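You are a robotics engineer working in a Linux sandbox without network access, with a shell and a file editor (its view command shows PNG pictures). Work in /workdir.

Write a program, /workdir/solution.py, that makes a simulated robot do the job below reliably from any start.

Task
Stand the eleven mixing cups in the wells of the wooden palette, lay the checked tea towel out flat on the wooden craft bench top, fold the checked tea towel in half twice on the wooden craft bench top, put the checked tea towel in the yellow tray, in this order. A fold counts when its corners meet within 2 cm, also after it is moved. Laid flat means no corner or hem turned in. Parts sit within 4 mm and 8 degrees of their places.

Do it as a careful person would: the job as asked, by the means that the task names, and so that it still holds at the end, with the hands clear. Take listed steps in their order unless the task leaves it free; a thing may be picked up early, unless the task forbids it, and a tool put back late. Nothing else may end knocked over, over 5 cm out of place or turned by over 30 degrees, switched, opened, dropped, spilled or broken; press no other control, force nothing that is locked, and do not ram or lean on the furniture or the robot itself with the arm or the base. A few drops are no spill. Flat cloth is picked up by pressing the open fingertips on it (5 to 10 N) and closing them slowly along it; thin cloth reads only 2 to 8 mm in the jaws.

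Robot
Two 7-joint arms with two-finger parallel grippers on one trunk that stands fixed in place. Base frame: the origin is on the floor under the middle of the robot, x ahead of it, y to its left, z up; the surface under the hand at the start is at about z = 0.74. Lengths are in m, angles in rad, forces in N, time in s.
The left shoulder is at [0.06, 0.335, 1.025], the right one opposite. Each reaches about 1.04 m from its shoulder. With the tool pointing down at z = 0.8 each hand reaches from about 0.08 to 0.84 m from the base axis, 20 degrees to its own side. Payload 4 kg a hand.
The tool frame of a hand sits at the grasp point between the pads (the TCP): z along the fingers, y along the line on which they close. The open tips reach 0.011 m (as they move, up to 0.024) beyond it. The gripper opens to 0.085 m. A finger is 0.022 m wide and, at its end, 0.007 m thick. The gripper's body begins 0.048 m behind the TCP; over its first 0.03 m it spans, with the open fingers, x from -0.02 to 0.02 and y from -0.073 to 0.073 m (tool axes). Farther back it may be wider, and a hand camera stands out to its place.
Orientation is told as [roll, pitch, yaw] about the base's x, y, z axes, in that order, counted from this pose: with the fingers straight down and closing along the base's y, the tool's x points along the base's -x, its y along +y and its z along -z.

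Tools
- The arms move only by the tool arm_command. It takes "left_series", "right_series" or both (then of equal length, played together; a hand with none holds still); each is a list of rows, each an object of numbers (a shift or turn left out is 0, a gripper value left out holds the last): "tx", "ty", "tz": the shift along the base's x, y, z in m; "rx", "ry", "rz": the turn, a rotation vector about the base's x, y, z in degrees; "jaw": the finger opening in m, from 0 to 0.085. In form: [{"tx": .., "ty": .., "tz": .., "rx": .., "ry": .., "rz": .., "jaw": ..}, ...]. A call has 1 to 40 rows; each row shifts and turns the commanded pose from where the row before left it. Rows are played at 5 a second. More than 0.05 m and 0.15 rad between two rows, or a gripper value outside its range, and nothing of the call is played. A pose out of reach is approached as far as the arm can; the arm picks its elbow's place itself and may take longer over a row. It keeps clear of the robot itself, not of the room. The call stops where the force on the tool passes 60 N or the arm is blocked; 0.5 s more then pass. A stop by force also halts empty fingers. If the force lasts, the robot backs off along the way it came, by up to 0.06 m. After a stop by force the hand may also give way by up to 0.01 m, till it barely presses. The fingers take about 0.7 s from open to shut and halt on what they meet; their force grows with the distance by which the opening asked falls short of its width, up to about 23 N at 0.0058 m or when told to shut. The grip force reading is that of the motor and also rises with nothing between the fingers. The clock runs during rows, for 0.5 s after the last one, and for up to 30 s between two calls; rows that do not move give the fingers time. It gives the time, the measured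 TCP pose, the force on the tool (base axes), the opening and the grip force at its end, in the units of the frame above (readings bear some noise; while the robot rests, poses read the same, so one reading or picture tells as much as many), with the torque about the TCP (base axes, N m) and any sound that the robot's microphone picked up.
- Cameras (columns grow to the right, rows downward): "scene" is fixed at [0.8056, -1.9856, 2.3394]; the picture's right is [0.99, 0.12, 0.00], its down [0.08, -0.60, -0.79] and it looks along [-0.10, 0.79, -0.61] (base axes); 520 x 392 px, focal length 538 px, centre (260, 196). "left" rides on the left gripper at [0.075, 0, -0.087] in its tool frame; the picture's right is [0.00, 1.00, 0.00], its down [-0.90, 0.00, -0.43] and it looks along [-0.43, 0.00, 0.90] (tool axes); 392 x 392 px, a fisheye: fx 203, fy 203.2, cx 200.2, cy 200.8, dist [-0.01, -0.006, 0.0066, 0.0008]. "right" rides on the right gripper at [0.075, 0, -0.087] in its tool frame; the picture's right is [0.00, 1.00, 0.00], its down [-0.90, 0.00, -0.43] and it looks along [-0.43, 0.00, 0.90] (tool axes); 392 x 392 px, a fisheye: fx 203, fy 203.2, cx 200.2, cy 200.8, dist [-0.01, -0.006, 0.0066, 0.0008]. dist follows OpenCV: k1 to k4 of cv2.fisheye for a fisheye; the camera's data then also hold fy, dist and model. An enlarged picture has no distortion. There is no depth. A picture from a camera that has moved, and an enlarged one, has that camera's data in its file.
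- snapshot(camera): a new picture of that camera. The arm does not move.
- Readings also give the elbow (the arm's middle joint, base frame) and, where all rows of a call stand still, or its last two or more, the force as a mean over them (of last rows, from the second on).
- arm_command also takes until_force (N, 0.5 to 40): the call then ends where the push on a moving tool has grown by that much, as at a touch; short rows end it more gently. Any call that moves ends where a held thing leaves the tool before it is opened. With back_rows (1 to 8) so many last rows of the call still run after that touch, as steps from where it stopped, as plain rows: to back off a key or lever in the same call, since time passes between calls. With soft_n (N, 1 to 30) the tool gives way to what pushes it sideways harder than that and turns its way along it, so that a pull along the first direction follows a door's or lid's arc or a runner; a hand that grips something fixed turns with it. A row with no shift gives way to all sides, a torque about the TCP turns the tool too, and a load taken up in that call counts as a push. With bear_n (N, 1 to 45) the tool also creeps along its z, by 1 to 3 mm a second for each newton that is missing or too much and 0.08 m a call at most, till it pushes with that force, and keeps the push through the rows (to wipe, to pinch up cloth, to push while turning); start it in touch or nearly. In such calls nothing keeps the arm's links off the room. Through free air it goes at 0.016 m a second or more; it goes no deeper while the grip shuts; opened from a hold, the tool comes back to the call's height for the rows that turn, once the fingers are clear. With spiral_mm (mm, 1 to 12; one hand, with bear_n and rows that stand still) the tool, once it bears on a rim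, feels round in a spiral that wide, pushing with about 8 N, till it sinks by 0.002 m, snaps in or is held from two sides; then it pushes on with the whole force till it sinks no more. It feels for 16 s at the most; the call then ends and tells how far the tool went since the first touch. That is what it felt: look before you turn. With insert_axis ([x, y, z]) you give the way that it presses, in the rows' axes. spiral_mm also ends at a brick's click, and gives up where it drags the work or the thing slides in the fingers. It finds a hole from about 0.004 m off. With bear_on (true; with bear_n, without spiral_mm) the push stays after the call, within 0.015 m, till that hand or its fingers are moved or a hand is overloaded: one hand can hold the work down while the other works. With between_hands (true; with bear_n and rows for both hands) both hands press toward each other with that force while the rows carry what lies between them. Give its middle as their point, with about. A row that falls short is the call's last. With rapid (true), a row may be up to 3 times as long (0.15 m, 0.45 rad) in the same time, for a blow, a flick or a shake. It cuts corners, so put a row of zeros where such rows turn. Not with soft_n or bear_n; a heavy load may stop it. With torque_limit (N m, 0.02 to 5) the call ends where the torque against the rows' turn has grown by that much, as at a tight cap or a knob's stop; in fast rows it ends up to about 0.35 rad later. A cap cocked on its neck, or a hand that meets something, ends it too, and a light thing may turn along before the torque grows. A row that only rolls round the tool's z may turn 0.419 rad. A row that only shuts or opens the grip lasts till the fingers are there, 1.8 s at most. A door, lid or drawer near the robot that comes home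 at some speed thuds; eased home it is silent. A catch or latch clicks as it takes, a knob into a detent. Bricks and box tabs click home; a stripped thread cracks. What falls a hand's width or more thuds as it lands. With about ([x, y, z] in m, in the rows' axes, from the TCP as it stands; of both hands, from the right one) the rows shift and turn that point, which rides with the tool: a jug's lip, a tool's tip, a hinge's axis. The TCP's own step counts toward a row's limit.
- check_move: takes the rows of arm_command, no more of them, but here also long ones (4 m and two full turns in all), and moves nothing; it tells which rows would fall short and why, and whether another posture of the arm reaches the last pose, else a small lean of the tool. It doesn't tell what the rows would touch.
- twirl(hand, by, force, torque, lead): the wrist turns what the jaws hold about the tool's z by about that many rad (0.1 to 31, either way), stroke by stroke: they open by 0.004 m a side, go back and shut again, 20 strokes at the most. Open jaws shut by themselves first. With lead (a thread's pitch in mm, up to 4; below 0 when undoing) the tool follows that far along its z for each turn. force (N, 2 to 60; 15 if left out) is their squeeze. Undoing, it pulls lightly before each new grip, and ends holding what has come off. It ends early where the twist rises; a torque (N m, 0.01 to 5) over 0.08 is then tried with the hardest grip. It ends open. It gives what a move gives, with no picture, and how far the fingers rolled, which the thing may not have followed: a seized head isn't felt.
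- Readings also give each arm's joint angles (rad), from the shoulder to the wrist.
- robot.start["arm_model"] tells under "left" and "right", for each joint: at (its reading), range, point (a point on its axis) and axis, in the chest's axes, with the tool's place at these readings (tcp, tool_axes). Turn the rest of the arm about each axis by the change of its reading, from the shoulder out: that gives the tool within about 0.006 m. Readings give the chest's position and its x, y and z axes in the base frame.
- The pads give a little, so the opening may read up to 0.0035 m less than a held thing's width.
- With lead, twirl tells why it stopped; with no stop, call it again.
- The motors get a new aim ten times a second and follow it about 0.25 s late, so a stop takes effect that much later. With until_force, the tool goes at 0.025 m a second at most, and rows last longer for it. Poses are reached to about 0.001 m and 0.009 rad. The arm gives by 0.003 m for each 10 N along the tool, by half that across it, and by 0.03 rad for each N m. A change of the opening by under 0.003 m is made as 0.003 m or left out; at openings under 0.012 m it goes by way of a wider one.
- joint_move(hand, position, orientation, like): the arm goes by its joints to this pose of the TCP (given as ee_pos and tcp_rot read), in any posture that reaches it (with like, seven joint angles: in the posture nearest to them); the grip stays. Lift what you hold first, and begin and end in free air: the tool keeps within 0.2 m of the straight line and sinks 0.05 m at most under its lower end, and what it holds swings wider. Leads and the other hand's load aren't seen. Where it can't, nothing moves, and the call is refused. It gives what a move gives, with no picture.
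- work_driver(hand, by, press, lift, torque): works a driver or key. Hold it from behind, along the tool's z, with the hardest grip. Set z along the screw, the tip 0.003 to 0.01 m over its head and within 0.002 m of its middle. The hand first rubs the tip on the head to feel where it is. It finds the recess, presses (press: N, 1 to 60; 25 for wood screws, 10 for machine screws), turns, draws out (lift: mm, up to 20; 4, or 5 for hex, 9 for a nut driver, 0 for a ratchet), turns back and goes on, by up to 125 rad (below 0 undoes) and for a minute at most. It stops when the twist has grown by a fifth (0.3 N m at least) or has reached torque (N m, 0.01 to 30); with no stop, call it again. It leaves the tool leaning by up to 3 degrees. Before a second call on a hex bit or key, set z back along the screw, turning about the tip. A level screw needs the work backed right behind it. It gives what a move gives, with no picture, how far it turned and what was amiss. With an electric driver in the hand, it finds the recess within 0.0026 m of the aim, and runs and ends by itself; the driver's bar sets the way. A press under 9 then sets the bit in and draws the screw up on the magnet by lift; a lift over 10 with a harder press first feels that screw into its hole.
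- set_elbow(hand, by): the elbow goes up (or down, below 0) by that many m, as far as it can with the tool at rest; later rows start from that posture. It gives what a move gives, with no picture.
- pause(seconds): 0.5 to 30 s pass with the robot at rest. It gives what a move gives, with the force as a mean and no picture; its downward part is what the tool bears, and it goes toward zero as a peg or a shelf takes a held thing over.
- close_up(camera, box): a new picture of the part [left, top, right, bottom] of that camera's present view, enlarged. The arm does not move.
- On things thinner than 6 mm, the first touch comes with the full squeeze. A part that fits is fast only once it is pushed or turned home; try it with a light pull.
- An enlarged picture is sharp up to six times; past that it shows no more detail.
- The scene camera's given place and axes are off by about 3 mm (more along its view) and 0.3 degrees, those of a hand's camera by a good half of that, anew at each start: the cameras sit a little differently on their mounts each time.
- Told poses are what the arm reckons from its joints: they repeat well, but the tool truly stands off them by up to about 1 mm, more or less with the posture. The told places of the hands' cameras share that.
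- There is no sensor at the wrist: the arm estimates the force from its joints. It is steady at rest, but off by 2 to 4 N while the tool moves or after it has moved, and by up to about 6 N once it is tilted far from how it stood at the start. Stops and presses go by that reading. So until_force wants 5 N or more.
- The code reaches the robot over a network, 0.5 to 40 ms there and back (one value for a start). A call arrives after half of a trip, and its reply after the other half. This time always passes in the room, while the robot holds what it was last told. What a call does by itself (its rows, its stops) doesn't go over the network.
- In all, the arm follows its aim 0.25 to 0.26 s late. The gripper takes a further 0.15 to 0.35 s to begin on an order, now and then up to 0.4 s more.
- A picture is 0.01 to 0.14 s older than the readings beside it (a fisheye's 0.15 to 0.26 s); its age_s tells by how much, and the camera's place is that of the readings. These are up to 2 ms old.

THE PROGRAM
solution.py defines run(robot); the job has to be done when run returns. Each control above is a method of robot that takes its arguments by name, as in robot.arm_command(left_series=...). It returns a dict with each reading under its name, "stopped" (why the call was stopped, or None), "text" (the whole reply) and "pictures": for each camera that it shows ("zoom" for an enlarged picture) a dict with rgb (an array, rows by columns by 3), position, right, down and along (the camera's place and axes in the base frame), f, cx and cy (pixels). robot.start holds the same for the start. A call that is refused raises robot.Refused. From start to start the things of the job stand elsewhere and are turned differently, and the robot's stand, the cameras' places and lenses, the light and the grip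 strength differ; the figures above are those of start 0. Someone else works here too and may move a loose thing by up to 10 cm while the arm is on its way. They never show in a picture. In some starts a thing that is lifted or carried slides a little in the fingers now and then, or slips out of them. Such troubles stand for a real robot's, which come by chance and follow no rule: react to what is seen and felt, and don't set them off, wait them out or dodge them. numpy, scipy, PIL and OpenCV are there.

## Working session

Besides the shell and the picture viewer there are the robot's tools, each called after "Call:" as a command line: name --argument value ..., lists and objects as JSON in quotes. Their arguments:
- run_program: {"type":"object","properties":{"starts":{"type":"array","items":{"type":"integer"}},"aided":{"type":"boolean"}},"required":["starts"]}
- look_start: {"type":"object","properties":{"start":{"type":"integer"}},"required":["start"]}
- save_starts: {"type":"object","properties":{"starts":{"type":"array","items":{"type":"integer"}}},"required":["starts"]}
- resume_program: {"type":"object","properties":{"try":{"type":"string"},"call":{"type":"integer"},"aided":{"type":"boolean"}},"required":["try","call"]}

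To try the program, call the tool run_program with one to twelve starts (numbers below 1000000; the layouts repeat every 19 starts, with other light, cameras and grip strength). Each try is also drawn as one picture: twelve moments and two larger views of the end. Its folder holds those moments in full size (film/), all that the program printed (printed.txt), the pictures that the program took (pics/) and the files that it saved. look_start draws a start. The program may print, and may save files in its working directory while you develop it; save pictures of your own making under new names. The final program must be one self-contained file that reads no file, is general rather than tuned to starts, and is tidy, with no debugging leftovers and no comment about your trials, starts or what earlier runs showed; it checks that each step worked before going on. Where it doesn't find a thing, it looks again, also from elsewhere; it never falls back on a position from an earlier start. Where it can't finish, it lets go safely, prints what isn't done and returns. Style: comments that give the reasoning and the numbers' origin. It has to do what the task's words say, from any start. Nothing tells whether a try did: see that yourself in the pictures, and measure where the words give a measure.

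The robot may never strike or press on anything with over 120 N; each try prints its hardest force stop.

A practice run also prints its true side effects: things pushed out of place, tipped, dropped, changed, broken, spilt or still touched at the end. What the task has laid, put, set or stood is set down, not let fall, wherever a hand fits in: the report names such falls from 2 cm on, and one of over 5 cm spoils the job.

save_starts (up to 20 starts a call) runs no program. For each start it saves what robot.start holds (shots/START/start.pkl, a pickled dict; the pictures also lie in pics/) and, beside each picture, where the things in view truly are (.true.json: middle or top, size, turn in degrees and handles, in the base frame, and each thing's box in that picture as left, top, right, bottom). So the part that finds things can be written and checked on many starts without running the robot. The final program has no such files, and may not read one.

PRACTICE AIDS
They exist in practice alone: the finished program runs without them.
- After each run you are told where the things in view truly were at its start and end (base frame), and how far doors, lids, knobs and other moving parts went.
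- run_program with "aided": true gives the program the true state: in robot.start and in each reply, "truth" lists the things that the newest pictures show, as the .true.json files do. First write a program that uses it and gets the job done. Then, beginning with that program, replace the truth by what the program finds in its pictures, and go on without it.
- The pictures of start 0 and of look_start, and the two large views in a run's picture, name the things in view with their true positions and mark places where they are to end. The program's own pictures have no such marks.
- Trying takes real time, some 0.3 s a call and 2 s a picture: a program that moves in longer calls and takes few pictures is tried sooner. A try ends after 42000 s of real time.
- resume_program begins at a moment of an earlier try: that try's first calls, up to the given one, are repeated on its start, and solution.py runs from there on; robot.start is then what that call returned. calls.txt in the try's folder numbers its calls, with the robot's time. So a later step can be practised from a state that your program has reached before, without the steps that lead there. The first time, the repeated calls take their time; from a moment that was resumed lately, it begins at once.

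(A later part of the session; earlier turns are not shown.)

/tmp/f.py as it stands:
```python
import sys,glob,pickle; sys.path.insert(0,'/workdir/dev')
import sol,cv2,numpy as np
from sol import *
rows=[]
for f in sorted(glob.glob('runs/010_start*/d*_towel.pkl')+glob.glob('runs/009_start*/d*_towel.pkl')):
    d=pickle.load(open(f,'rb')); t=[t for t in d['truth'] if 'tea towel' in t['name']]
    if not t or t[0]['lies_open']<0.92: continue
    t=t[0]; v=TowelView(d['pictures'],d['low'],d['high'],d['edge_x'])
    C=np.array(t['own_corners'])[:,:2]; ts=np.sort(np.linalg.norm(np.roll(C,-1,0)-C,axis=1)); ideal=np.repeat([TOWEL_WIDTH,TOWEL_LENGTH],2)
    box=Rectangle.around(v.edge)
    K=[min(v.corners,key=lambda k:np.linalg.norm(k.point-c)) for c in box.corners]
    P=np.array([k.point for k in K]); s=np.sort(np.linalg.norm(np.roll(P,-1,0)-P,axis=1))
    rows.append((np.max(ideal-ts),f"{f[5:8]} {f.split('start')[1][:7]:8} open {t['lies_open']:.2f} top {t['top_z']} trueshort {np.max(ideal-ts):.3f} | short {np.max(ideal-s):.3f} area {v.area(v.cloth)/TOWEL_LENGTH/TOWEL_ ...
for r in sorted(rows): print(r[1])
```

```bash
cd /workdir && cat src/p1*.py src/p2*.py
```

```text
# ----------------------------------------------------------------------------------------
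# Arms
#
# A pose is [x, y, z, heading, lean about x, lean about y] of the TCP. With no lean the
# fingers point down, the camera sits towards the heading and the jaws close across it.
# The heading is never wrapped, so a path cannot wind the wrist the wrong way round.
# ----------------------------------------------------------------------------------------

SHOULDER = {hand: np.array([0.06, 0.335 * SIDE[hand], 1.025]) for hand in HANDS}
UPPER_ARM, FOREARM, WRIST_TO_TCP = 0.421, 0.314, 0.310  # between the arm model's joints
WRIST_SPANS = 0.265, 0.722  # shoulder to wrist; the elbow's range allows 0.244 to 0.735
FINGER_WIDTH, FINGER_THICKNESS, JAW_MAX = 0.022, 0.007, 0.085
CAMERA_IN_TOOL = np.array([0.075, 0.0, -0.087])
ROW_KEYS = ("tx", "ty", "tz", "rx", "ry", "rz")
ROW_SHIFT, ROW_TURN, CALL_ROWS = 0.04, 8.3, 40  # inside arm_command's limits


def tip_length(opening):
    """How far the fingertips reach beyond the TCP: they swing on an arc, fitted to the
    data sheet's 0.024 m when shut and 0.011 m when open."""
    return 0.024 - 0.055 + np.sqrt(0.055 ** 2 - (opening / 2 - 0.007) ** 2)


SHUT_TIP = (0.0, 0.0, tip_length(0.0))


def tool_axes(pose):
    lean = Rotation.from_rotvec([pose[4], pose[5], 0.0], degrees=True)
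    turn = Rotation.from_euler("z", pose[3], degrees=True)
    return (lean * turn).as_matrix() @ np.diag([1.0, -1.0, -1.0])


def tool_pose(point, heading, lean=0.0, towards=None, offset=(0.0, 0.0, 0.0)):
    """The pose that puts `offset` (tool frame) at `point`, with the fingers swung by `lean`
    from straight down towards a bearing (by default the heading)."""
    x, y = lean * direction(heading if towards is None else towards)
    pose = np.array([0.0, 0.0, 0.0, heading, y, -x])
    pose[:3] = np.asarray(point, float) - tool_axes(pose) @ np.asarray(offset, float)
    return pose


def pose_of(position, axes, near_heading):
    """The pose that has these tool axes."""
    up = -axes[:, 2]
    lean = unit([-up[1], up[0], 0.0]) * np.arccos(np.clip(up[2], -1.0, 1.0))
    heading = bearing(Rotation.from_rotvec(-lean).apply(axes[:, 0]))
    return np.array([*position, wrap(heading, near_heading), *np.degrees(lean[:2])])


def shifted(pose, x=0.0, y=0.0, z=0.0):
    return pose + np.array([x, y, z, 0.0, 0.0, 0.0])


def azimuth(hand, point):
    """The heading at which the last joint is in the middle of its range."""
    return bearing(np.asarray(point)[:2] - SHOULDER[hand][:2])


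def wrist_offset(hand, pose):
    return pose[:3] - WRIST_TO_TCP * tool_axes(pose)[:, 2] - SHOULDER[hand]


def elbow_offset(wrist):
    """Where the elbow is when it points upward; both as seen from the shoulder."""
    span, along = np.linalg.norm(wrist), unit(wrist)
    cosine = min((UPPER_ARM ** 2 + span ** 2 - FOREARM ** 2) / (2 * UPPER_ARM * span), 1.0)
    return UPPER_ARM * (cosine * along + np.sqrt(1 - cosine ** 2) * unit(UP - along[2] * along))


def wrist_angles(hand, pose):
    """With the elbow up: how far the wrist is bent, and how far its last joint is turned."""
    wrist = wrist_offset(hand, pose)
    x, y, z = unit(wrist - elbow_offset(wrist)) @ tool_axes(pose)
    return bearing((z, np.hypot(x, y))), wrap(bearing((x, y)), pose[3] - azimuth(hand, pose))


def in_reach(hand, pose):
    """Whether elbow and wrist stay short of their ends; the wrist's is at 117 degrees."""
    span = np.linalg.norm(wrist_offset(hand, pose))
    return WRIST_SPANS[0] < span < WRIST_SPANS[1] and wrist_angles(hand, pose)[0] < 109


def clearance(poses):
    """The gap between the two arms, whose own guard lets the cameras touch. Each arm is a
    chain of balls of 0.045 m radius; the one for the camera reaches 0.095 m from the axis."""
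    balls = []
    for hand, pose in poses.items():
        wrist = wrist_offset(hand, pose)
        palm, camera = pose[:3] + [[0.0, 0.0, -0.05], [0.05, 0.0, -0.1]] @ tool_axes(pose).T
        joints = [palm, SHOULDER[hand] + wrist, SHOULDER[hand] + elbow_offset(wrist), SHOULDER[hand]]
        balls.append(np.vstack([camera, *(np.linspace(a, b, 12) for a, b in zip(joints, joints[1:]))]))
    return np.linalg.norm(balls[0][:, None] - balls[1], axis=-1).min() - 2 * 0.045


def drawn_in(hand, pose):
    """The nearest pose that the elbow's range allows: the straight way between two poses in
    reach may leave it."""
    wrist = wrist_offset(hand, pose)
    return shifted(pose, *(unit(wrist) * np.clip(np.linalg.norm(wrist), *WRIST_SPANS) - wrist))


def reaching_pose(hand, point, heading, offset):
    """A pose in free air, leaning away from the shoulder no more than the reach demands."""
    for lean in sorted(range(-40, 65, 5), key=abs):
        pose = tool_pose(point, heading, lean, azimuth(hand, point), offset)
        if in_reach(hand, pose):
            return pose
    raise Trouble(f"the {hand} hand cannot reach {np.round(point, 2)}")


class Arms:
    """Absolute moves on top of arm_command's relative rows."""

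    def __init__(self, robot):
        self.robot = robot
        self.readings = robot.start
        self.aim = {}      # the commanded pose, which the robot does not tell
        self.samples = {}  # how many readings that estimate rests on
        self.still = True
        if "t" not in self.readings: self.readings = robot.pause(seconds=0.5)  # DEV
        for hand in HANDS:
            self.resync(hand, 0.0)

    def call(self, control, **arguments):
        try:
            reply = getattr(self.robot, control)(**arguments)
        except self.robot.Refused as refusal:
            raise Trouble(f"{control} was refused: {refusal}") from refusal
        if "t" in reply:
            self.readings, self.still = reply, control == "pause"
        dev_call(control, arguments, reply)  # DEV
        return reply

    @property
    def time(self):
        return self.readings["t"]

    def opening(self, hand):
        return self.readings[f"{hand}_gripper_width"]

    def force(self, hand):
        return np.array(self.readings[f"{hand}_wrist_force"])

    def pose(self, hand, near_heading=None):
        """The measured pose."""
        told = Rotation.from_euler("xyz", self.readings[f"{hand}_tcp_rot"]).as_matrix()
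        return pose_of(self.readings[f"{hand}_ee_pos"], told @ np.diag([-1.0, 1.0, -1.0]),
                       self.aim[hand][3] if near_heading is None else near_heading)

    def resync(self, hand, near_heading=None):
        self.aim[hand] = self.pose(hand, near_heading)
        self.samples[hand] = 0

    def rows(self, paths, shift, turn):
        """Rows through the hands' waypoints, in step, and the pose that each row aims at."""
        aims = {hand: [self.aim[hand]] for hand in paths}
        for waypoints in zip(*(np.atleast_2d(path) for path in paths.values())):
            legs = [goal - aims[hand][-1] for hand, goal in zip(paths, waypoints)]
            need = max(max(np.linalg.norm(leg[:3]) / shift,
                           (abs(leg[3]) + np.linalg.norm(leg[4:])) / turn) for leg in legs)
            for hand, goal in zip(paths, waypoints):
                poses = np.linspace(aims[hand][-1], goal, int(need) + 2)[1:]
                aims[hand].extend(drawn_in(hand, pose) for pose in poses)
        rows = {hand: [] for hand in paths}
        for hand, poses in aims.items():
            for a, b in zip(poses, poses[1:]):
                swing = Rotation.from_matrix(tool_axes(b) @ tool_axes(a).T)
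                values = [*(b - a)[:3], *swing.as_rotvec(degrees=True)]
                rows[hand].append(dict(zip(ROW_KEYS, map(float, values))))
        return rows, aims

    def can_move(self, paths):
        rows, _ = self.rows(paths, 0.3, 45.0)
        reply = self.call("check_move", **{f"{hand}_series": rows[hand] for hand in paths})
        return not any("would fall short" in key for key in reply)

    def move(self, paths, jaw=(), step=ROW_SHIFT, rapid=False, **options):
        """Take each hand through its waypoints. Returns False if until_force ended the
        move, and raises Trouble if anything else kept a hand from arriving."""
        # Rapid rows turn no faster than others, since that would swing the elbow out.
        rows, aims = self.rows(paths, 2.5 * step if rapid else step, ROW_TURN)
        if rapid:
            options["rapid"] = True
            for hand in paths:
                self.raise_elbow(hand)
        for hand in paths:
            widths = jaw.get(hand, ()) if isinstance(jaw, dict) else jaw
            for row, width in zip(rows[hand], np.atleast_1d(widths)):
                row["jaw"] = float(width)
        for first in range(0, len(next(iter(rows.values()))), CALL_ROWS):
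            part = {f"{hand}_series": rows[hand][first:first + CALL_ROWS] for hand in paths}
            reply = self.call("arm_command", **part, **options)
            why = reply["stopped"] or next((f"{key}: {reply[key]}" for key in reply
                                            if "out of reach" in key), None)
            if why:
                for hand in paths:
                    passed = np.array(aims[hand][first:first + CALL_ROWS + 1])[:, 3]
                    self.resync(hand, (passed.min() + passed.max()) / 2)
                if "as much as was asked" in why:
                    return False
                raise (Slipped if "left the tool" in why else Trouble)(why)
        for hand in paths:
            if "bear_n" in options:  # the tool has crept off the path
                self.samples[hand] = 0
            # Readings scatter by 1 mm about the commanded pose, so they are averaged.
            goal = aims[hand][-1]
            self.samples[hand] = min(self.samples[hand] + 1, 6)
            self.aim[hand] = goal + (self.pose(hand, goal[3]) - goal) / self.samples[hand]
        return True

    def raise_elbow(self, hand, tolerance=0.08):
        """The elbow drifts as the arm picks its own posture, and a wall may stand 0.2 m beside it."""
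        upright = SHOULDER[hand] + elbow_offset(wrist_offset(hand, self.pose(hand)))
        if np.linalg.norm(self.readings[f"{hand}_elbow"] - upright) > tolerance:
            log('  elbow', hand, self.readings[f"{hand}_elbow"] - upright)  # DEV
            self.call("set_elbow", hand=hand, by=0.1)

    def shift(self, hands, x=0.0, y=0.0, z=0.0, **options):
        return self.move({hand: shifted(self.aim[hand], x, y, z) for hand in hands}, **options)

    def set_jaws(self, hands, *widths, **options):
        """One standing row for each of the widths."""
        rows = [{"jaw": float(width)} for width in widths]
        reply = self.call("arm_command", **{f"{hand}_series": rows for hand in hands}, **options)
        if options or reply["stopped"]:
            for hand in hands:
                self.resync(hand)

    def settle(self):
        """Pictures are 0.25 s old, and that long before a move ends the hand is still under way."""
        if not self.still:
            self.call("pause", seconds=0.7)

    def is_flipped(self, hand):
        """Whether the wrist has bent through straight, which turns its range round."""
        return np.cos(self.readings[f"{hand}_joint angles"][4]) < -0.5

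    def go_home(self, hand):
        """Into a known posture, elbow up and every rolling joint near the middle of its
        range: the arms may start with the wrist wound almost to either of its ends."""
        self.call("joint_move", hand=hand, position=[0.42, 0.335 * SIDE[hand], 1.08],
                  orientation=[0.0, 0.0, np.pi], like=[0.0, 0.2, 0.0, 1.6, 0.0, 1.3, 0.0])
        self.resync(hand, 0.0)
# ----------------------------------------------------------------------------------------
# Cameras and top views
# ----------------------------------------------------------------------------------------

WOOD_COLOUR = np.array([0.10, 0.18])  # the bench's redness and yellowness, if grey has none


def camera_coordinates(picture, points):
    offset = np.asarray(points, float) - picture["position"]
    return offset @ picture["right"], offset @ picture["down"], offset @ picture["along"]


def project(picture, points):
    """Pixel (column, row) of points in the base frame."""
    x, y, z = camera_coordinates(picture, points)
    if picture.get("model") == "fisheye":
        radius = np.hypot(x, y) + 1e-12
        angle = np.arctan2(radius, z)
        scale = angle * np.polyval([*picture["dist"][::-1], 1.0], angle ** 2) / radius
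    else:
        scale = 1.0 / np.maximum(z, 1e-6)
    return np.stack([picture["cx"] + picture["f"] * x * scale,
                     picture["cy"] + picture.get("fy", picture["f"]) * y * scale], axis=-1)


def along_ray(eye, points, z):
    """Where the lines of sight to these points pass a height."""
    return eye + (points - eye) * (eye[2] - z) / (eye[2] - points[..., 2:])


def colours(rgb, cast, blur=0.8):
    """Redness log(R/G), yellowness log(G/B) and log brightness. Ratios are the same in sun
    and shade, and a camera's colour cast only adds a constant to them."""
    logs = np.log(cv2.GaussianBlur(rgb.astype(np.float32), (0, 0), blur) + 4.0)
    ratios = -np.diff(logs) - np.float32(cast)
    return ratios[..., 0], ratios[..., 1], logs.max(axis=-1)


def disc(radius):
    size = 2 * max(1, round(radius)) + 1
    return cv2.getStructuringElement(cv2.MORPH_ELLIPSE, (size, size))


def opened(mask, radius):
    return cv2.morphologyEx(mask.astype(np.uint8), cv2.MORPH_OPEN, disc(radius)) > 0


def closed(mask, radius):
    return cv2.morphologyEx(mask.astype(np.uint8), cv2.MORPH_CLOSE, disc(radius)) > 0


def largest_part(mask, weight=None):
    """The connected part of a mask that is biggest, or that holds most of `weight`."""
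    labels, count = ndimage.label(mask)
    sizes = ndimage.sum(mask if weight is None else weight, labels, range(1, count + 1))
    return labels == 1 + np.argmax(sizes) if count else mask


class TopView:
    """Hand camera pictures projected onto a level plane: rows run along x, columns along y.
    Where pictures overlap, the later one wins."""

    def __init__(self, pictures, low, high, z, cell):
        self.low, self.z, self.cell = np.asarray(low, float), z, cell
        self.eye = np.asarray(pictures[-1]["position"])
        axes = [np.arange(a, b, cell) for a, b in zip(low, high)]
        self.xy = np.stack(np.meshgrid(*axes, indexing="ij"), axis=-1)
        points = at_height(self.xy, z)
        self.rgb = np.zeros(points.shape, np.uint8)
        self.seen = np.zeros(points.shape[:2], bool)
        for picture in pictures:
            pixels = project(picture, points).astype(np.float32)
            x, y, along = camera_coordinates(picture, points)
            # The hand's own fingers begin 7 degrees below the lens axis, and the fisheye's
            # image circle ends 59 degrees from it.
            good = (y < 0.12 * along) & (np.hypot(x, y) < 1.65 * along)
            good &= np.all((pixels >= 0) & (pixels <= picture["rgb"].shape[0] - 1), axis=-1)
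            self.rgb[good] = cv2.remap(picture["rgb"], pixels, None, cv2.INTER_LINEAR)[good]
            self.seen |= good
        self.redness, self.yellowness, self.brightness = colours(self.rgb, pictures[-1]["cast"])

    def sample(self, layer, xy):
        """A layer's values at points of the plane."""
        index = np.moveaxis((np.asarray(xy) - self.low) / self.cell, -1, 0)
        return ndimage.map_coordinates(layer, index, output=float, order=1, mode="nearest")

    def outline(self, mask):
        """The longest outline in a mask, counter-clockwise, a point for each cell."""
        contours, _ = cv2.findContours(mask.astype(np.uint8), cv2.RETR_EXTERNAL,
                                       cv2.CHAIN_APPROX_NONE)
        return self.low + self.cell * max(contours, key=len)[:, 0, ::-1]

    def area(self, mask):
        return np.count_nonzero(mask) * self.cell ** 2

    def at_level(self, xy, z):
        """Where something that shows at a point of this plane is, if its height is z."""
        return along_ray(self.eye, at_height(xy, self.z), z)[..., :2]


class Eyes:
    """The hand cameras."""

    def __init__(self, arms):
        self.arms = arms
        self.mount_error = {hand: np.zeros(3) for hand in HANDS}  # in the tool frame
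        self.cast = {hand: np.zeros(2) for hand in HANDS}
        self.last = {}  # each camera's last snapshot, and the pose that it was taken at

    def balance(self, hand):
        """Find the colour cast, of up to 0.1, while the hand looks down on the bench: most of
        what is a little red and yellow there is the bench itself."""
        x, y = self.arms.pose(hand)[:2]
        view = TopView([self.snapshot(hand)], (x - 0.05, y - 0.4), (x + 0.4, y + 0.4), BENCH_Z, 0.004)
        warm = view.seen & (view.redness > 0) & (view.yellowness > 0.1) & (view.yellowness < 0.45)
        self.cast[hand] += np.median([view.redness[warm], view.yellowness[warm]], axis=1) - WOOD_COLOUR
        log('cast', hand, self.cast[hand])  # DEV

    def corrected(self, hand, picture):
        error = tool_axes(self.arms.pose(hand)) @ self.mount_error[hand]
        return dict(picture, position=np.asarray(picture["position"]) - error, cast=self.cast[hand])

    def snapshot(self, hand):
        self.arms.settle()
        picture = self.corrected(hand, self.arms.call("snapshot", camera=hand)["pictures"][hand])
        self.last[hand] = picture, self.arms.pose(hand)
        return picture

    def close_up(self, hand, low, high, z):
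        """An enlarged picture of a level rectangle. The camera rides on the tool, so any
        earlier snapshot tells where in the present view that lies."""
        self.arms.settle()
        (picture, then), now = self.last[hand], self.arms.pose(hand)
        corners = at_height(list(itertools.product(*zip(low, high))), z)
        in_tool = (corners - now[:3]) @ tool_axes(now)
        pixels = project(picture, then[:3] + in_tool @ tool_axes(then).T)
        size = picture["rgb"].shape[0]
        first = np.clip(pixels.min(axis=0), 0, size - 20)
        last = np.clip(pixels.max(axis=0), first + 20, size)
        reply = self.arms.call("close_up", camera=hand, box=[*first.tolist(), *last.tolist()])
        return self.corrected(hand, reply["pictures"]["zoom"])

    def tiles(self, hand, low, high, z, count=2):
        """Close-ups that cover a level rectangle in count x count parts."""
        size = np.subtract(high, low) / count
        return [self.close_up(hand, low + size * tile, low + size * tile + size, z)
                for tile in itertools.product(range(count), repeat=2)]


def viewing_pose(hand, xy, height, heading=0.0):
    """The pose with the camera this high above a point of the bench. With the fingers down
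    it sees 31 degrees to either side along the heading, and far more across it."""
    return reaching_pose(hand, at_height(xy, BENCH_Z + height), heading, CAMERA_IN_TOOL)


def resting_pose(hand, heading=0.0):
    """Out of the other hand's way and sight."""
    return tool_pose([0.42, 0.34 if hand == "left" else -0.42, 1.03], heading)
```

```bash
cd /workdir && for f in t_est5 t_est3 t_par e25 e26 t_f1map t_seg t_seg2 y12 ed; do echo "### $f"; cat dev/$f.py; done
```

```text
### t_est5
import sys,pickle,os; sys.path.insert(0,'/workdir/dev')
import numpy as np, sol as so
so.log=lambda *a:None; so.dev_gap=lambda *a:None
f=lambda v:'('+' '.join('%3d'%round(q) for q in v)+')'
def affine(L):
    places=np.array(list(so.itertools.product(*(np.linspace(0.04,side-0.04,round(side/so.CHECK)) for side in L.size))))
    pts=np.array([L.find(p) for p in places]); return np.linalg.lstsq(so.at_height(places,1),pts,rcond=None)[0]
if not os.path.exists('/tmp/est5.pkl'):
    R=pickle.load(open('/tmp/est2_074.pkl','rb')); D=[]
    for r in R:
        for k,(L,(view,C)) in enumerate(zip(r['P'],r['packets'])):
            if k==0:
                L=min((so.replace(L,stripes=np.array(st)) for st in so.itertools.product((1,-1),repeat=2)),key=lambda L:np.linalg.norm(affine(L)[2]*1000-C[0,:2])); st=L.stripes
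            L=so.replace(L,stripes=st); M=affine(L)
            D.append(dict(name=r['name']+'/%d'%k,uv=L.outline()*1000,T=(C[:,:2]/1000-M[2])@np.linalg.inv(M[:2])*1000,C=C,fills=L.fills_its_size()))
    pickle.dump(D,open('/tmp/est5.pkl','wb'))
D=pickle.load(open('/tmp/est5.pkl','rb'))
def est(uv,ang=20,loop=8,z=6,show=False):
    u,v=uv.T
    on=(v>0.75*146.4)&(u>15)&(u<150); slope,width=np.polyfit(u[on],v[on],1)
    out=[uv[np.argmin(uv@so.direction(a))] for a in(ang,45,90-ang)]
    longest=np.array((u[v<40].min(),v[u<40].min()))+1.5
    low=np.clip((slope*293,2*width-293+loop),longest,(max(u.max()-195.2,longest[0]),np.inf))
    P=[(1.5,1.5,z)]+[(*p,z/2) for p in out]+[(*low,0)]
    P=np.array(P); g=np.linalg.norm(P[:,None]-P,axis=-1).max()
    if show: return g,P[1:,:2]
    return g
if __name__=='__main__':
    for d in D:
        if d['name'][-1] in '13': continue
        C=d['C']; g,P=est(d['uv'],show=True)
        print(d['name'],'%2.0f/%2.0f est %2.0f'%(np.linalg.norm(C[:,None]-C,axis=-1).max(),np.linalg.norm(C[:,None,:2]-C[:,:2],axis=-1).max(),g),d['fills'],''.join(map(f,d['T'])),' seen',''.join(map(f,P)))
    for ang in(10,15,20,25,30):
      for loop in(6,8,10):
        E=np.array([(est(d['uv'],ang,loop),np.linalg.norm(d['C'][:,None]-d['C'],axis=-1).max()) for d in D if d['name'][:7] not in('706@644','706@101','708@747','708@363')])
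        e=E[:,0]-E[:,1]; print(ang,loop,'mean %.1f sd %.1f'%(e.mean(),e.std()))
### t_est3
import sys,pickle; sys.path.insert(0,'/workdir/dev')
import numpy as np, sol as so
so.log=lambda *a:None; so.dev_gap=lambda *a:None
R=pickle.load(open('/tmp/est2_074.pkl','rb'))
f=lambda v:'('+' '.join('%3d'%round(q) for q in v)+')'
def affine(L):
    places=np.array(list(so.itertools.product(*(np.linspace(0.04,side-0.04,round(side/so.CHECK)) for side in L.size))))
    pts=np.array([L.find(p) for p in places]); return np.linalg.lstsq(so.at_height(places,1),pts,rcond=None)[0]
X=[]
for r in R:
    L=so.TopLayer.of_flat(r['flat']); M=affine(L); F=r['flatC']; S=r['stripC']
    sh=lambda Q:(np.sum((Q[0]-Q[2])**2)-np.sum((Q[1]-Q[3])**2))/4/293
    Q=so.at_height([[0,0],[L.size[0],0],L.size,[0,L.size[1]]],1)@M*1000
    Q=Q[[np.argmin(np.linalg.norm(Q-q[:2],axis=1)) for q in F]]
    P=np.array([c.point for c in r['flat'].outer_corners])*1000; P=P[[np.argmin(np.linalg.norm(P-q[:2],axis=1)) for q in F]]
    # the hems' middles against the centre line
    g=lambda u,v:L.find(np.array([u,v]))
    ends=np.array([g(so.TOWEL_LENGTH/2,v) for v in(0.04,so.TOWEL_WIDTH-0.04)])
    vs=np.linspace(0.04,so.TOWEL_WIDTH-0.04,6)
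    chord=np.mean([g(so.TOWEL_LENGTH-0.03,v)-g(0.03,v) for v in vs],axis=0)
    e=so.unit(ends[1]-ends[0]); sgn=np.sign(so.cross(chord,e))
    c3=-sgn*chord@e*1000*390/330
    z=F[:,2]-741; sk=[(S[0]-S[1])[1],(S[3]-S[2])[1]]; ok=[z[0]<10,z[3]<10]
    y=np.mean([s for s,o in zip(sk,ok) if o])
    Ls=r['S']; u,v=Ls.outline().T
    by_hem=(u>0.005)&(u<0.04); sides=[np.median(v[by_hem&(side*(v-so.TOWEL_WIDTH/2)>0)]) for side in(-1,1)]
    X.append([sh(F[:,:2]),sh(P),sh(Q),c3,1000*(sum(sides)-so.TOWEL_WIDTH),y]); print(r['name'],f(X[-1]),f(sk),f(z))
X=np.array(X); y=X[:,-1]
for n,c in (('true',X[:,0]),('corners',X[:,1]),('affine',X[:,2]),('chord',X[:,3]),('mean',X[:,1:3].mean(1)),('strip',X[:,4])):
    p=np.polyfit(c,y,1); e=y-np.polyval(p,c); print(n,p.round(2),'sd %.1f mad %.1f'%(e.std(),1.48*np.median(abs(e-np.median(e)))))
### t_par
import sys,pickle,glob; sys.path.insert(0,'/workdir/dev'); import numpy as np, sol as so
so.log=lambda *a:None
d='/workdir/runs/078_start708/'
D=pickle.load(open(d+'d001_towel.pkl','rb')); V=so.TowelView(D['pictures'],D['low'],D['high'],D['edge_x'])
def reach(v,c):
    # subpixel: how far the cloth reaches along the outward diagonal
    e=v.edge[np.linalg.norm(v.edge-c.point,axis=1)<0.03]
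    return np.sort((e-c.point)@-c.inward)[-3:].mean()
for f in sorted(glob.glob(d+'d*_tip.pkl')):
    T=pickle.load(open(f,'rb')); v=so.TowelView(T['pictures'],T['low'],T['high'],T['edge_x'])
    c=min(V.outer_corners,key=lambda c:np.linalg.norm(c.point-T['corner'][0]))
    tan=lambda w:(w.eye[:2]-c.point)@c.inward/(w.eye[2]-so.CLOTH_Z)
    print(c.point,'%.1f %.1f'%(1000*reach(V,c),1000*reach(v,c)),'tan %.2f %.2f'%(tan(V),tan(v)),'z %.1f'%(1000*(reach(V,c)-reach(v,c))/(tan(V)-tan(v))))
### e25
def zs():
    C=np.array(true_thing('tea towel')['own_corners'])*1000
    return (C[:,2]-741).round(),C[:,:2].round().tolist()
def above(hands,corner,tag):
    hand='right'
    hands.arms.move({hand:viewing_pose(hand,corner.point,0.25,90),'left':resting_pose('left',-90)},rapid=True)
    low,high=corner.point-0.11,corner.point+0.11
    P=[hands.eyes.close_up(hand,low,high,CLOTH_Z)]
    dump('tip',pictures=P,low=low,high=high,edge_x=hands.lane.edge_x,corner=(corner.point,corner.hems,corner.stripes))
    v=TowelView(P,low,high,hands.lane.edge_x); show('tip',v,[([corner.point+0.02*corner.hems[0],corner.point,corner.point+0.02*corner.hems[1]],(0,160,0))])
    a=bearing(corner.hems[0]); c=v.match_corner(corner.point,a,wrap(bearing(corner.hems[1]),a))
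    log('#',tag,corner.point,'->',c.point,'misfit %.2f short %.1f'%(c.misfit,1000*v.shortfall(c.point)),zs())
def press(hands,corner,force,rows,travel=0.024):
    arms=hands.arms; hand='right'
    grip=Grip(hand,corner.point+0.032*corner.inward,direction(bearing(corner.inward)+90),np.zeros(2),0.0,travel=-travel*corner.inward)
    hands.approach([grip])
    arms.shift([hand],*grip.travel,step=0.006)
    for n in rows: arms.set_jaws([hand],*[0]*n,bear_n=force)
    log('pressed',force,rows,arms.force(hand),hands.tip(hand))
    hand_shot(arms,hand,'press')
    arms.shift([hand],z=0.08)
def experiment(job):
    hands=job.hands; v=hands.look(); C=v.outer_corners
    for c in C: above(hands,c,'start')
    c=C[1]
    for force,rows,travel in ((6,[4],0.03),(6,[40,40],0.03),(30,[15],0.03)):
        press(hands,c,force,rows,travel); above(hands,c,'after')
### e26
def experiment(job):
    hands=job.hands; v=hands.look()
    pinch=hands.pinch
    hands.pinch=lambda grips: pinch([replace(g,heading=g.heading+TWIST) for g in grips])
    strip=fold_once(hands,TopLayer.of_flat(v))
    strip=strip.seen_in(hands.look(strip_place(hands.lane)+(0.1,0),0.33,CLOTH_Z+LAYER)); strip.least_gap()
TWIST=-20
### t_f1map
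import sys; sys.path.insert(0,'/workdir/dev'); import numpy as np, sol as so
so.log=lambda *a:None
class Stop(Exception): pass
def plan(cx,cy,ang,edge=0.28,right=None):
    right=cy-0.235 if right is None else right
    lane=so.Lane(edge,right,so.Rectangle(np.array([0.55,right+0.62]),0.,so.TRAY_SIZE))
    H=so.ClothHands.__new__(so.ClothHands); H.lane=lane; H.held={}
    class A:
        def can_move(s,p): return True
    H.arms=A()
    def pinch(g): raise Stop(g)
    H.pinch=pinch
    class S: pass
    s=S(); s.axes=np.array([so.direction(ang),so.direction(ang+90)]); c=np.array([cx,cy])
    s.find=lambda p: c+(np.array(p)-[so.TOWEL_LENGTH/2,so.TOWEL_WIDTH/2])@s.axes
    s.view=S(); s.view.box=so.Rectangle(c,ang,(0.39,0.29))
    try: so.fold_once(H,s)
    except Stop as e:
        g=e.args[0]; near=min(g,key=lambda q:q.point[0])
        return '%s%+03d%+03d%s'%(near.hand[0],g[0].lean,g[1].lean,'s' if abs(so.wrap(g[0].heading-g[1].heading))<90 else ' ')
    except so.Trouble: return '  ----  '
if __name__=='__main__':
  for edge in (0.25,0.35):
    for ang in (84,88,92,96,0,5,-5):
        for dx in (-0.02,0,0.02):
            cx=max(edge+0.025,0.36)+(0.0244+0.146 if ang>45 else 0.195)+dx
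            print(edge,'%3d'%ang,'%.3f'%cx,' '.join(plan(cx,cy,ang,edge) for cy in np.arange(-0.14,0.08,0.02)))
### t_seg
import sys,pickle,glob,os; sys.path.insert(0,'/workdir/dev')
import numpy as np, sol as so, cv2
so.log=lambda *a:None
out=[]
for a in sys.argv[2:]:
    s,c=a.split(':'); d=f'/workdir/runs/{sys.argv[1]}_start{s}'
    f=glob.glob(d+f'/v*_towel_{c}.jpg')[0]; D=pickle.load(open(d+'/d'+os.path.basename(f)[1:4]+'_towel.pkl','rb'))
    v=so.TowelView(D['pictures'],D['low'],D['high'],D['edge_x'],so.CLOTH_Z+0.006)
    im=v.rgb[...,::-1].copy(); e=((v.edge-v.low)/v.cell).round().astype(int); im[e[:,0],e[:,1]]=(255,0,0)
    g=lambda x,a,b:cv2.cvtColor(np.uint8(np.clip((x-a)/(b-a)*255,0,255)),cv2.COLOR_GRAY2BGR)
    out.append(cv2.resize(np.hstack([im,g(v.yellowness,-0.1,0.3),g(v.redness,-0.1,0.3)]),None,fx=2,fy=2))
    print(D['edge_x'],np.percentile(v.yellowness[v.cloth],[10,35,50,90]),np.percentile(v.yellowness[~v.cloth&(v.xy[...,0]>D['edge_x'])],[1,10,50,90]))
W=max(o.shape[1] for o in out)
cv2.imwrite('/workdir/view/m.jpg',np.vstack([np.pad(o,((0,0),(0,W-o.shape[1]),(0,0))) for o in out]))
### t_seg2
import sys,pickle,glob,os; sys.path.insert(0,'/workdir/dev')
import numpy as np, sol as so, cv2
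from scipy import ndimage
so.log=lambda *a:None
for d in sorted(glob.glob('/workdir/runs/074_start*')):
    F=sorted(glob.glob(d+'/d*_towel.pkl')); s=d[-3:]
    for f in F[::max(1,len(F)//6)][:7]:
        D=pickle.load(open(f,'rb')); v=so.TowelView(D['pictures'],D['low'],D['high'],D['edge_x'])
        c=np.percentile(v.yellowness[v.cloth],35); ring=v.bare&(cv2.dilate(v.cloth.astype(np.uint8),so.disc(20))>0)&~(cv2.dilate(v.cloth.astype(np.uint8),so.disc(4))>0)
        inner=ndimage.binary_erosion(v.cloth,iterations=3)&(v.stripes<1.3)
        s+=' | %3d %3d %3d'%tuple(1000*(np.array([np.percentile(v.yellowness[inner],99.5),*np.percentile(v.yellowness[ring],[2,50])])-c))
    print(s)
### y12
# resume harness: finds the board and the tray anew
def setup(robot):
    global _T0
    _T0=_time.time()
    eyes=Eyes(Arms(robot)); arms=eyes.arms
    for h in HANDS[::-1]: arms.go_home(h); eyes.balance(h)
    arms.move({"left": resting_pose("left")}, rapid=True)
    board,view=find_board(eyes)
    job=TowelJob(eyes,board,near_edge(view),set()); DEV['arms']=arms
    return job
def run(robot):
    import traceback
    try: experiment(setup(robot))
    except Exception: log('CRASH',traceback.format_exc()[-700:])
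def true_shear():
    C=np.array(true_thing('tea towel')['own_corners'])*1000
    return round((np.sum((C[0]-C[2])**2)-np.sum((C[1]-C[3])**2))/4/293,1),(C[:,2]-741).round()
### ed
def sub(f,*pairs):
    import glob
    f=glob.glob('/workdir/src/'+f+'*')[0] if not f.startswith('dev') else '/workdir/'+f; s=open(f).read()
    for a,b in zip(pairs[::2],pairs[1::2]):
        if isinstance(a,tuple):
            assert s.count(a[0])==1,(f,a[0],s.count(a[0])); i=s.index(a[0]); j=s.index(a[1],i+1) if a[1] else len(s); s=s[:i]+b+s[j:]
        else:
            assert s.count(a)==1,(f,a,s.count(a)); s=s.replace(a,b)
    open(f,'w').write(s)
```

```bash
cd /workdir; grep -v '^$' runs/078_start708/log.txt | cut -c1-220 | tail -30; python3 dev/t_tips.py 074 | cut -c1-200 | head -60; cat src/p3*.py | sed -n 60,140p
```

```text
[3 752s 6r] cast right [0.0674 0.0916]
[6 758s 13r] cast left [0.0871 0.0768]
[10 762s 17r] green board Rectangle(centre=array([ 0.5107, -0.4265]), angle=-0.26773834228515625, size=(0.34468780517578124, 0.264557861328125))
[13 765s 20r] green board Rectangle(centre=array([ 0.51  , -0.4273]), angle=0.0, size=(0.3435000305175781, 0.2655))
[17 770s 26r] yellow tray Rectangle(centre=array([0.5002, 0.357 ]), angle=0.0, size=(0.26549993896484375, 0.21599996948242187))
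[24 775s 34r] look [([0.679, 0.147], 0, 0.08), ([0.674, -0.247], 1, 0.09), ([0.384, 0.136], 1, 0.1), ([0.385, -0.257], 2, 0.14)] hems [8.0, 6.0, 8.0, 6.0, 8.0, 6.0, 6.0, 8.0]
[24 775s 34r]   TRUE  [[0.387, -0.255, 0.741], [0.384, 0.135, 0.741], [0.678, 0.148, 0.741], [0.67, -0.242, 0.753]] 0.96 0.753
[27 779s 38r] # start [ 0.3852 -0.2568] -> [ 0.3854 -0.2554] misfit 0.13 short 2.9 (array([ 0.,  0.,  0., 12.]), [[387.0, -255.0], [384.0, 135.0], [678.0, 148.0], [670.0, -242.0]])
[30 782s 42r] # start [ 0.6737 -0.2471] -> [ 0.6731 -0.2455] misfit 0.11 short 4.1 (array([ 0.,  0.,  0., 12.]), [[387.0, -255.0], [384.0, 135.0], [678.0, 148.0], [670.0, -242.0]])
[33 784s 45r] # start [0.6785 0.1474] -> [0.6781 0.1467] misfit 0.06 short 1.6 (array([ 0.,  0.,  0., 12.]), [[387.0, -255.0], [384.0, 135.0], [678.0, 148.0], [670.0, -242.0]])
[36 787s 49r] # start [0.3842 0.1357] -> [0.3836 0.1351] misfit 0.10 short 2.1 (array([ 0.,  0.,  0., 12.]), [[387.0, -255.0], [384.0, 135.0], [678.0, 148.0], [670.0, -242.0]])
[40 795s 68r] pressed 6 [4] [-1.  -0.1  6.8] [ 0.6734 -0.2451  0.7415]
[45 799s 77r] # after [ 0.6737 -0.2471] -> [ 0.6731 -0.2456] misfit 0.11 short 4.2 (array([ 0.,  0.,  0., 11.]), [[387.0, -255.0], [384.0, 135.0], [678.0, 148.0], [670.0, -242.0]])
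[50 820s 153r] pressed 6 [40, 40] [-1.9 -0.3  5.5] [ 0.673  -0.2447  0.7415]
[55 824s 162r] # after [ 0.6737 -0.2471] -> [ 0.6728 -0.2458] misfit 0.11 short 4.2 (array([ 0.,  0.,  0., 11.]), [[387.0, -255.0], [384.0, 135.0], [678.0, 148.0], [670.0, -242.0]])
[59 833s 183r] pressed 30 [15] [-7.9 -2.  30. ] [ 0.6767 -0.245   0.7409]
[64 836s 192r] # after [ 0.6737 -0.2471] -> [ 0.6754 -0.2454] misfit 0.10 short 4.3 (array([ 0.,  0.,  0., 11.]), [[387.0, -255.0], [384.0, 135.0], [678.0, 148.0], [672.0, -242.0]])
703 >0.30 U>0.31 U>0.31 >0.54 H10>0.84 s>1.00(1 0 0 0|-2) FOLD
704 >0.29 U>0.30 U>0.30 U>0.43 >0.56 h31>0.79 s>0.94(0 0 2 0|25) H32>0.88 s>0.98(0 0 0 0|22) s>1.00(0 0 0 0|22) H+E32>0.81 s>0.82 H01>0.90 s>0.97(8 12 0 1|11) p>0.97(8 9 0 1|6) s>0.98(8 9 0 1|5) s>0.9
705 >0.28 U>0.26 >0.46 h03>0.82 s>0.95(0 0 0 0|40) H12>0.87 s>0.97(1 0 0 0|39) s>0.98(1 0 0 0|38) H32>0.86 s>1.00(0 2 0 0|35) s>0.98(0 0 0 0|33) H+E30>0.91(0 0 0 0|10) s>1.00(1 0 0 0|4) FOLD
706 >0.31 U>0.21 S>0.27 U>0.26 >0.32 U>0.26 >0.30 U>0.25 S>0.29 U>0.37 >0.45 H32>0.59 h01>0.33 U>0.36 >0.56 h23>0.73 s>0.88 H30>0.85 s>0.98(4 0 4 5|32) H+E32>0.81 s>0.97(5 0 10 11|12) s>0.97(4 0 7 11|
707 >0.31 U>0.32 U>0.32 U>0.33 >0.55 U>0.26 >0.43 h21>0.84 s>0.96(1 8 0 11|-4) FOLD
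708 >0.28 U>0.23 >0.43 U>0.35 >0.56 h10>0.82 s>0.94(5 10 0 0|12) H23>0.87 s>0.96(5 5 3 0|2) FOLD
709 >0.29 U>0.31 >0.60 H32>0.55 H32>0.53 h32>0.70 H03>0.87 s>0.98(0 0 0 0|11) FOLD
710 >0.30 U>0.22 S>0.31 U>0.37 >0.46 U>0.34 >0.56 H10>0.83 s>0.96(6 0 0 1|36) s>0.97(5 0 0 1|25) H+E23>0.90 s>0.99(4 0 0 0|1) FOLD
711 >0.32 U>0.28 >0.47 h10>0.45 U>0.43 U>0.25 >0.56 H23>0.90 s>1.00(0 0 0 1|2) FOLD
712 >0.32 U>0.34 >0.53 U>0.41 >0.55 H21>0.77 h01>0.89 s>0.91(0 0 2 9|15) H32>0.84 s>1.00(0 0 7 10|10) p>1.00(0 0 7 8|3) FOLD
713 >0.32 U>0.23 U>0.30 >0.46 H10>0.62 U>0.29 >0.72 s>0.93(0 0 0 0|23) H23>0.86 s>0.98(0 0 0 0|7) FOLD
714 >0.31 U>0.31 >0.49 h10>0.59 s>0.74 h10>0.66 s>0.77 H23>0.68 s>0.84 H03>0.91(0 0 11 0|3) s>0.99(0 0 8 1|-2) FOLD
    search = [(0.48, 0.33 * side), (0.48, 0.05 * side), (0.62, 0.33 * side), (0.40, 0.45 * side)]
    spot = search.pop(0) if near is None else near
    for _ in range(8):
        eyes.arms.move({hand: viewing_pose(hand, spot, 0.43)}, jaw=JAW_MAX, rapid=True)
        view = TopView([eyes.snapshot(hand)], np.subtract(spot, (0.3, 0.45)),
                       np.add(spot, (0.3, 0.45)), z, 0.0015)
        mask = mask_of(view)
        if view.area(mask) > 0.1 * size[0] * size[1]:
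            found = Rectangle.around(view.outline(mask))
            log(name, found)  # DEV
            whole = np.abs(np.subtract(found.size, size)).max() < 0.02
            if whole and np.linalg.norm(found.centre - spot) < 0.06:
                return Rectangle(found.centre, found.angle, size), view
            if np.linalg.norm(found.centre - spot) > 0.01:
                spot = found.centre
                continue
        if not search:
            break
        spot = search.pop(0)
    raise Trouble(f"the {name} was not found")


def find_board(eyes, near=None):
    return find_rectangle(eyes, "right", "green board", board_mask, BOARD_SIZE, BOARD_Z, near)


def find_tray(eyes, near=None):
    return find_rectangle(eyes, "left", "yellow tray", tray_mask, TRAY_SIZE, TRAY_RIM_Z, near)


def near_edge(view):
    """The least x of the bench top in a view; the floor before it is grey."""
    wood = view.seen & (view.yellowness > WOOD_COLOUR[1] / 2) & (view.redness > 0.03)
    xy = view.at_level(view.xy[opened(wood, 0.006 / view.cell)], BENCH_Z)
    return np.percentile(xy[:, 0], 0.5)


def follow_tray(eyes, tray):
    """Where the tray is now, from as much of it as the left hand sees from where it stands:
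    somebody may have moved it while the arm was on its way."""
    view = TopView([eyes.snapshot("left")], tray.centre - 0.3, tray.centre + 0.3, TRAY_RIM_Z, 0.003)
    uncovered = view.seen & (view.yellowness > WOOD_COLOUR[1] - 0.05)
    xy, yellow = view.xy[uncovered], view.yellowness[uncovered] > TRAY_YELLOWNESS
    before = np.array([*tray.centre, tray.angle])

    def agreement(fit):
        inside = np.clip(0.5 - Rectangle(fit[:2], fit[2], TRAY_SIZE).outside(xy) / 0.01, 0, 1)
        # What the picture does not decide stays as it was.
        return -np.abs(inside - yellow).sum() - np.abs(fit - before) @ [1000, 1000, 2]

    fit = climb(agreement, before, [0.03, 0.03, 5])
    log('follow tray', fit - before)  # DEV
    return Rectangle(fit[:2], fit[2], TRAY_SIZE) if np.linalg.norm(fit[:2] - tray.centre) > 0.012 else tray


def wall_grip(tray):
    """The pose that holds the tray by the middle of its right-hand wall, which is 3 mm thick."""
    leftward, breadth = tray.leftward
    wall = tray.centre - (breadth / 2 - 0.002) * leftward
    return tool_pose(at_height(wall, TRAY_FLOOR_Z + 0.009), bearing(leftward) - 90, offset=SHUT_TIP)


def slide_tray(eyes, tray, goal):
    """Slide the tray on to the rectangle `goal`, and return where it is then seen."""
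    arms = eyes.arms
    for _ in range(5):
        grip = wall_grip(tray)
        if np.linalg.norm(tray.centre - goal.centre) < 0.012 and abs(grip - wall_grip(goal))[3] < 4:
            return tray
        arms.move({"left": shifted(grip, z=0.07)}, jaw=0.024, rapid=True)
        if follow_tray(eyes, tray) is tray:
            arms.move({"left": shifted(grip, z=0.02)})
            if arms.move({"left": grip}, until_force=10):
                arms.set_jaws(["left"], 0, 0, 0)
                if 0.001 < arms.opening("left") < 0.006:
                    arms.move({"left": wall_grip(goal)}, step=0.02)
                arms.set_jaws(["left"], 0.02)
        arms.shift(["left"], z=0.07)
        tray, _ = find_tray(eyes, goal.centre)
    raise Trouble("the tray did not slide to where it should")
```

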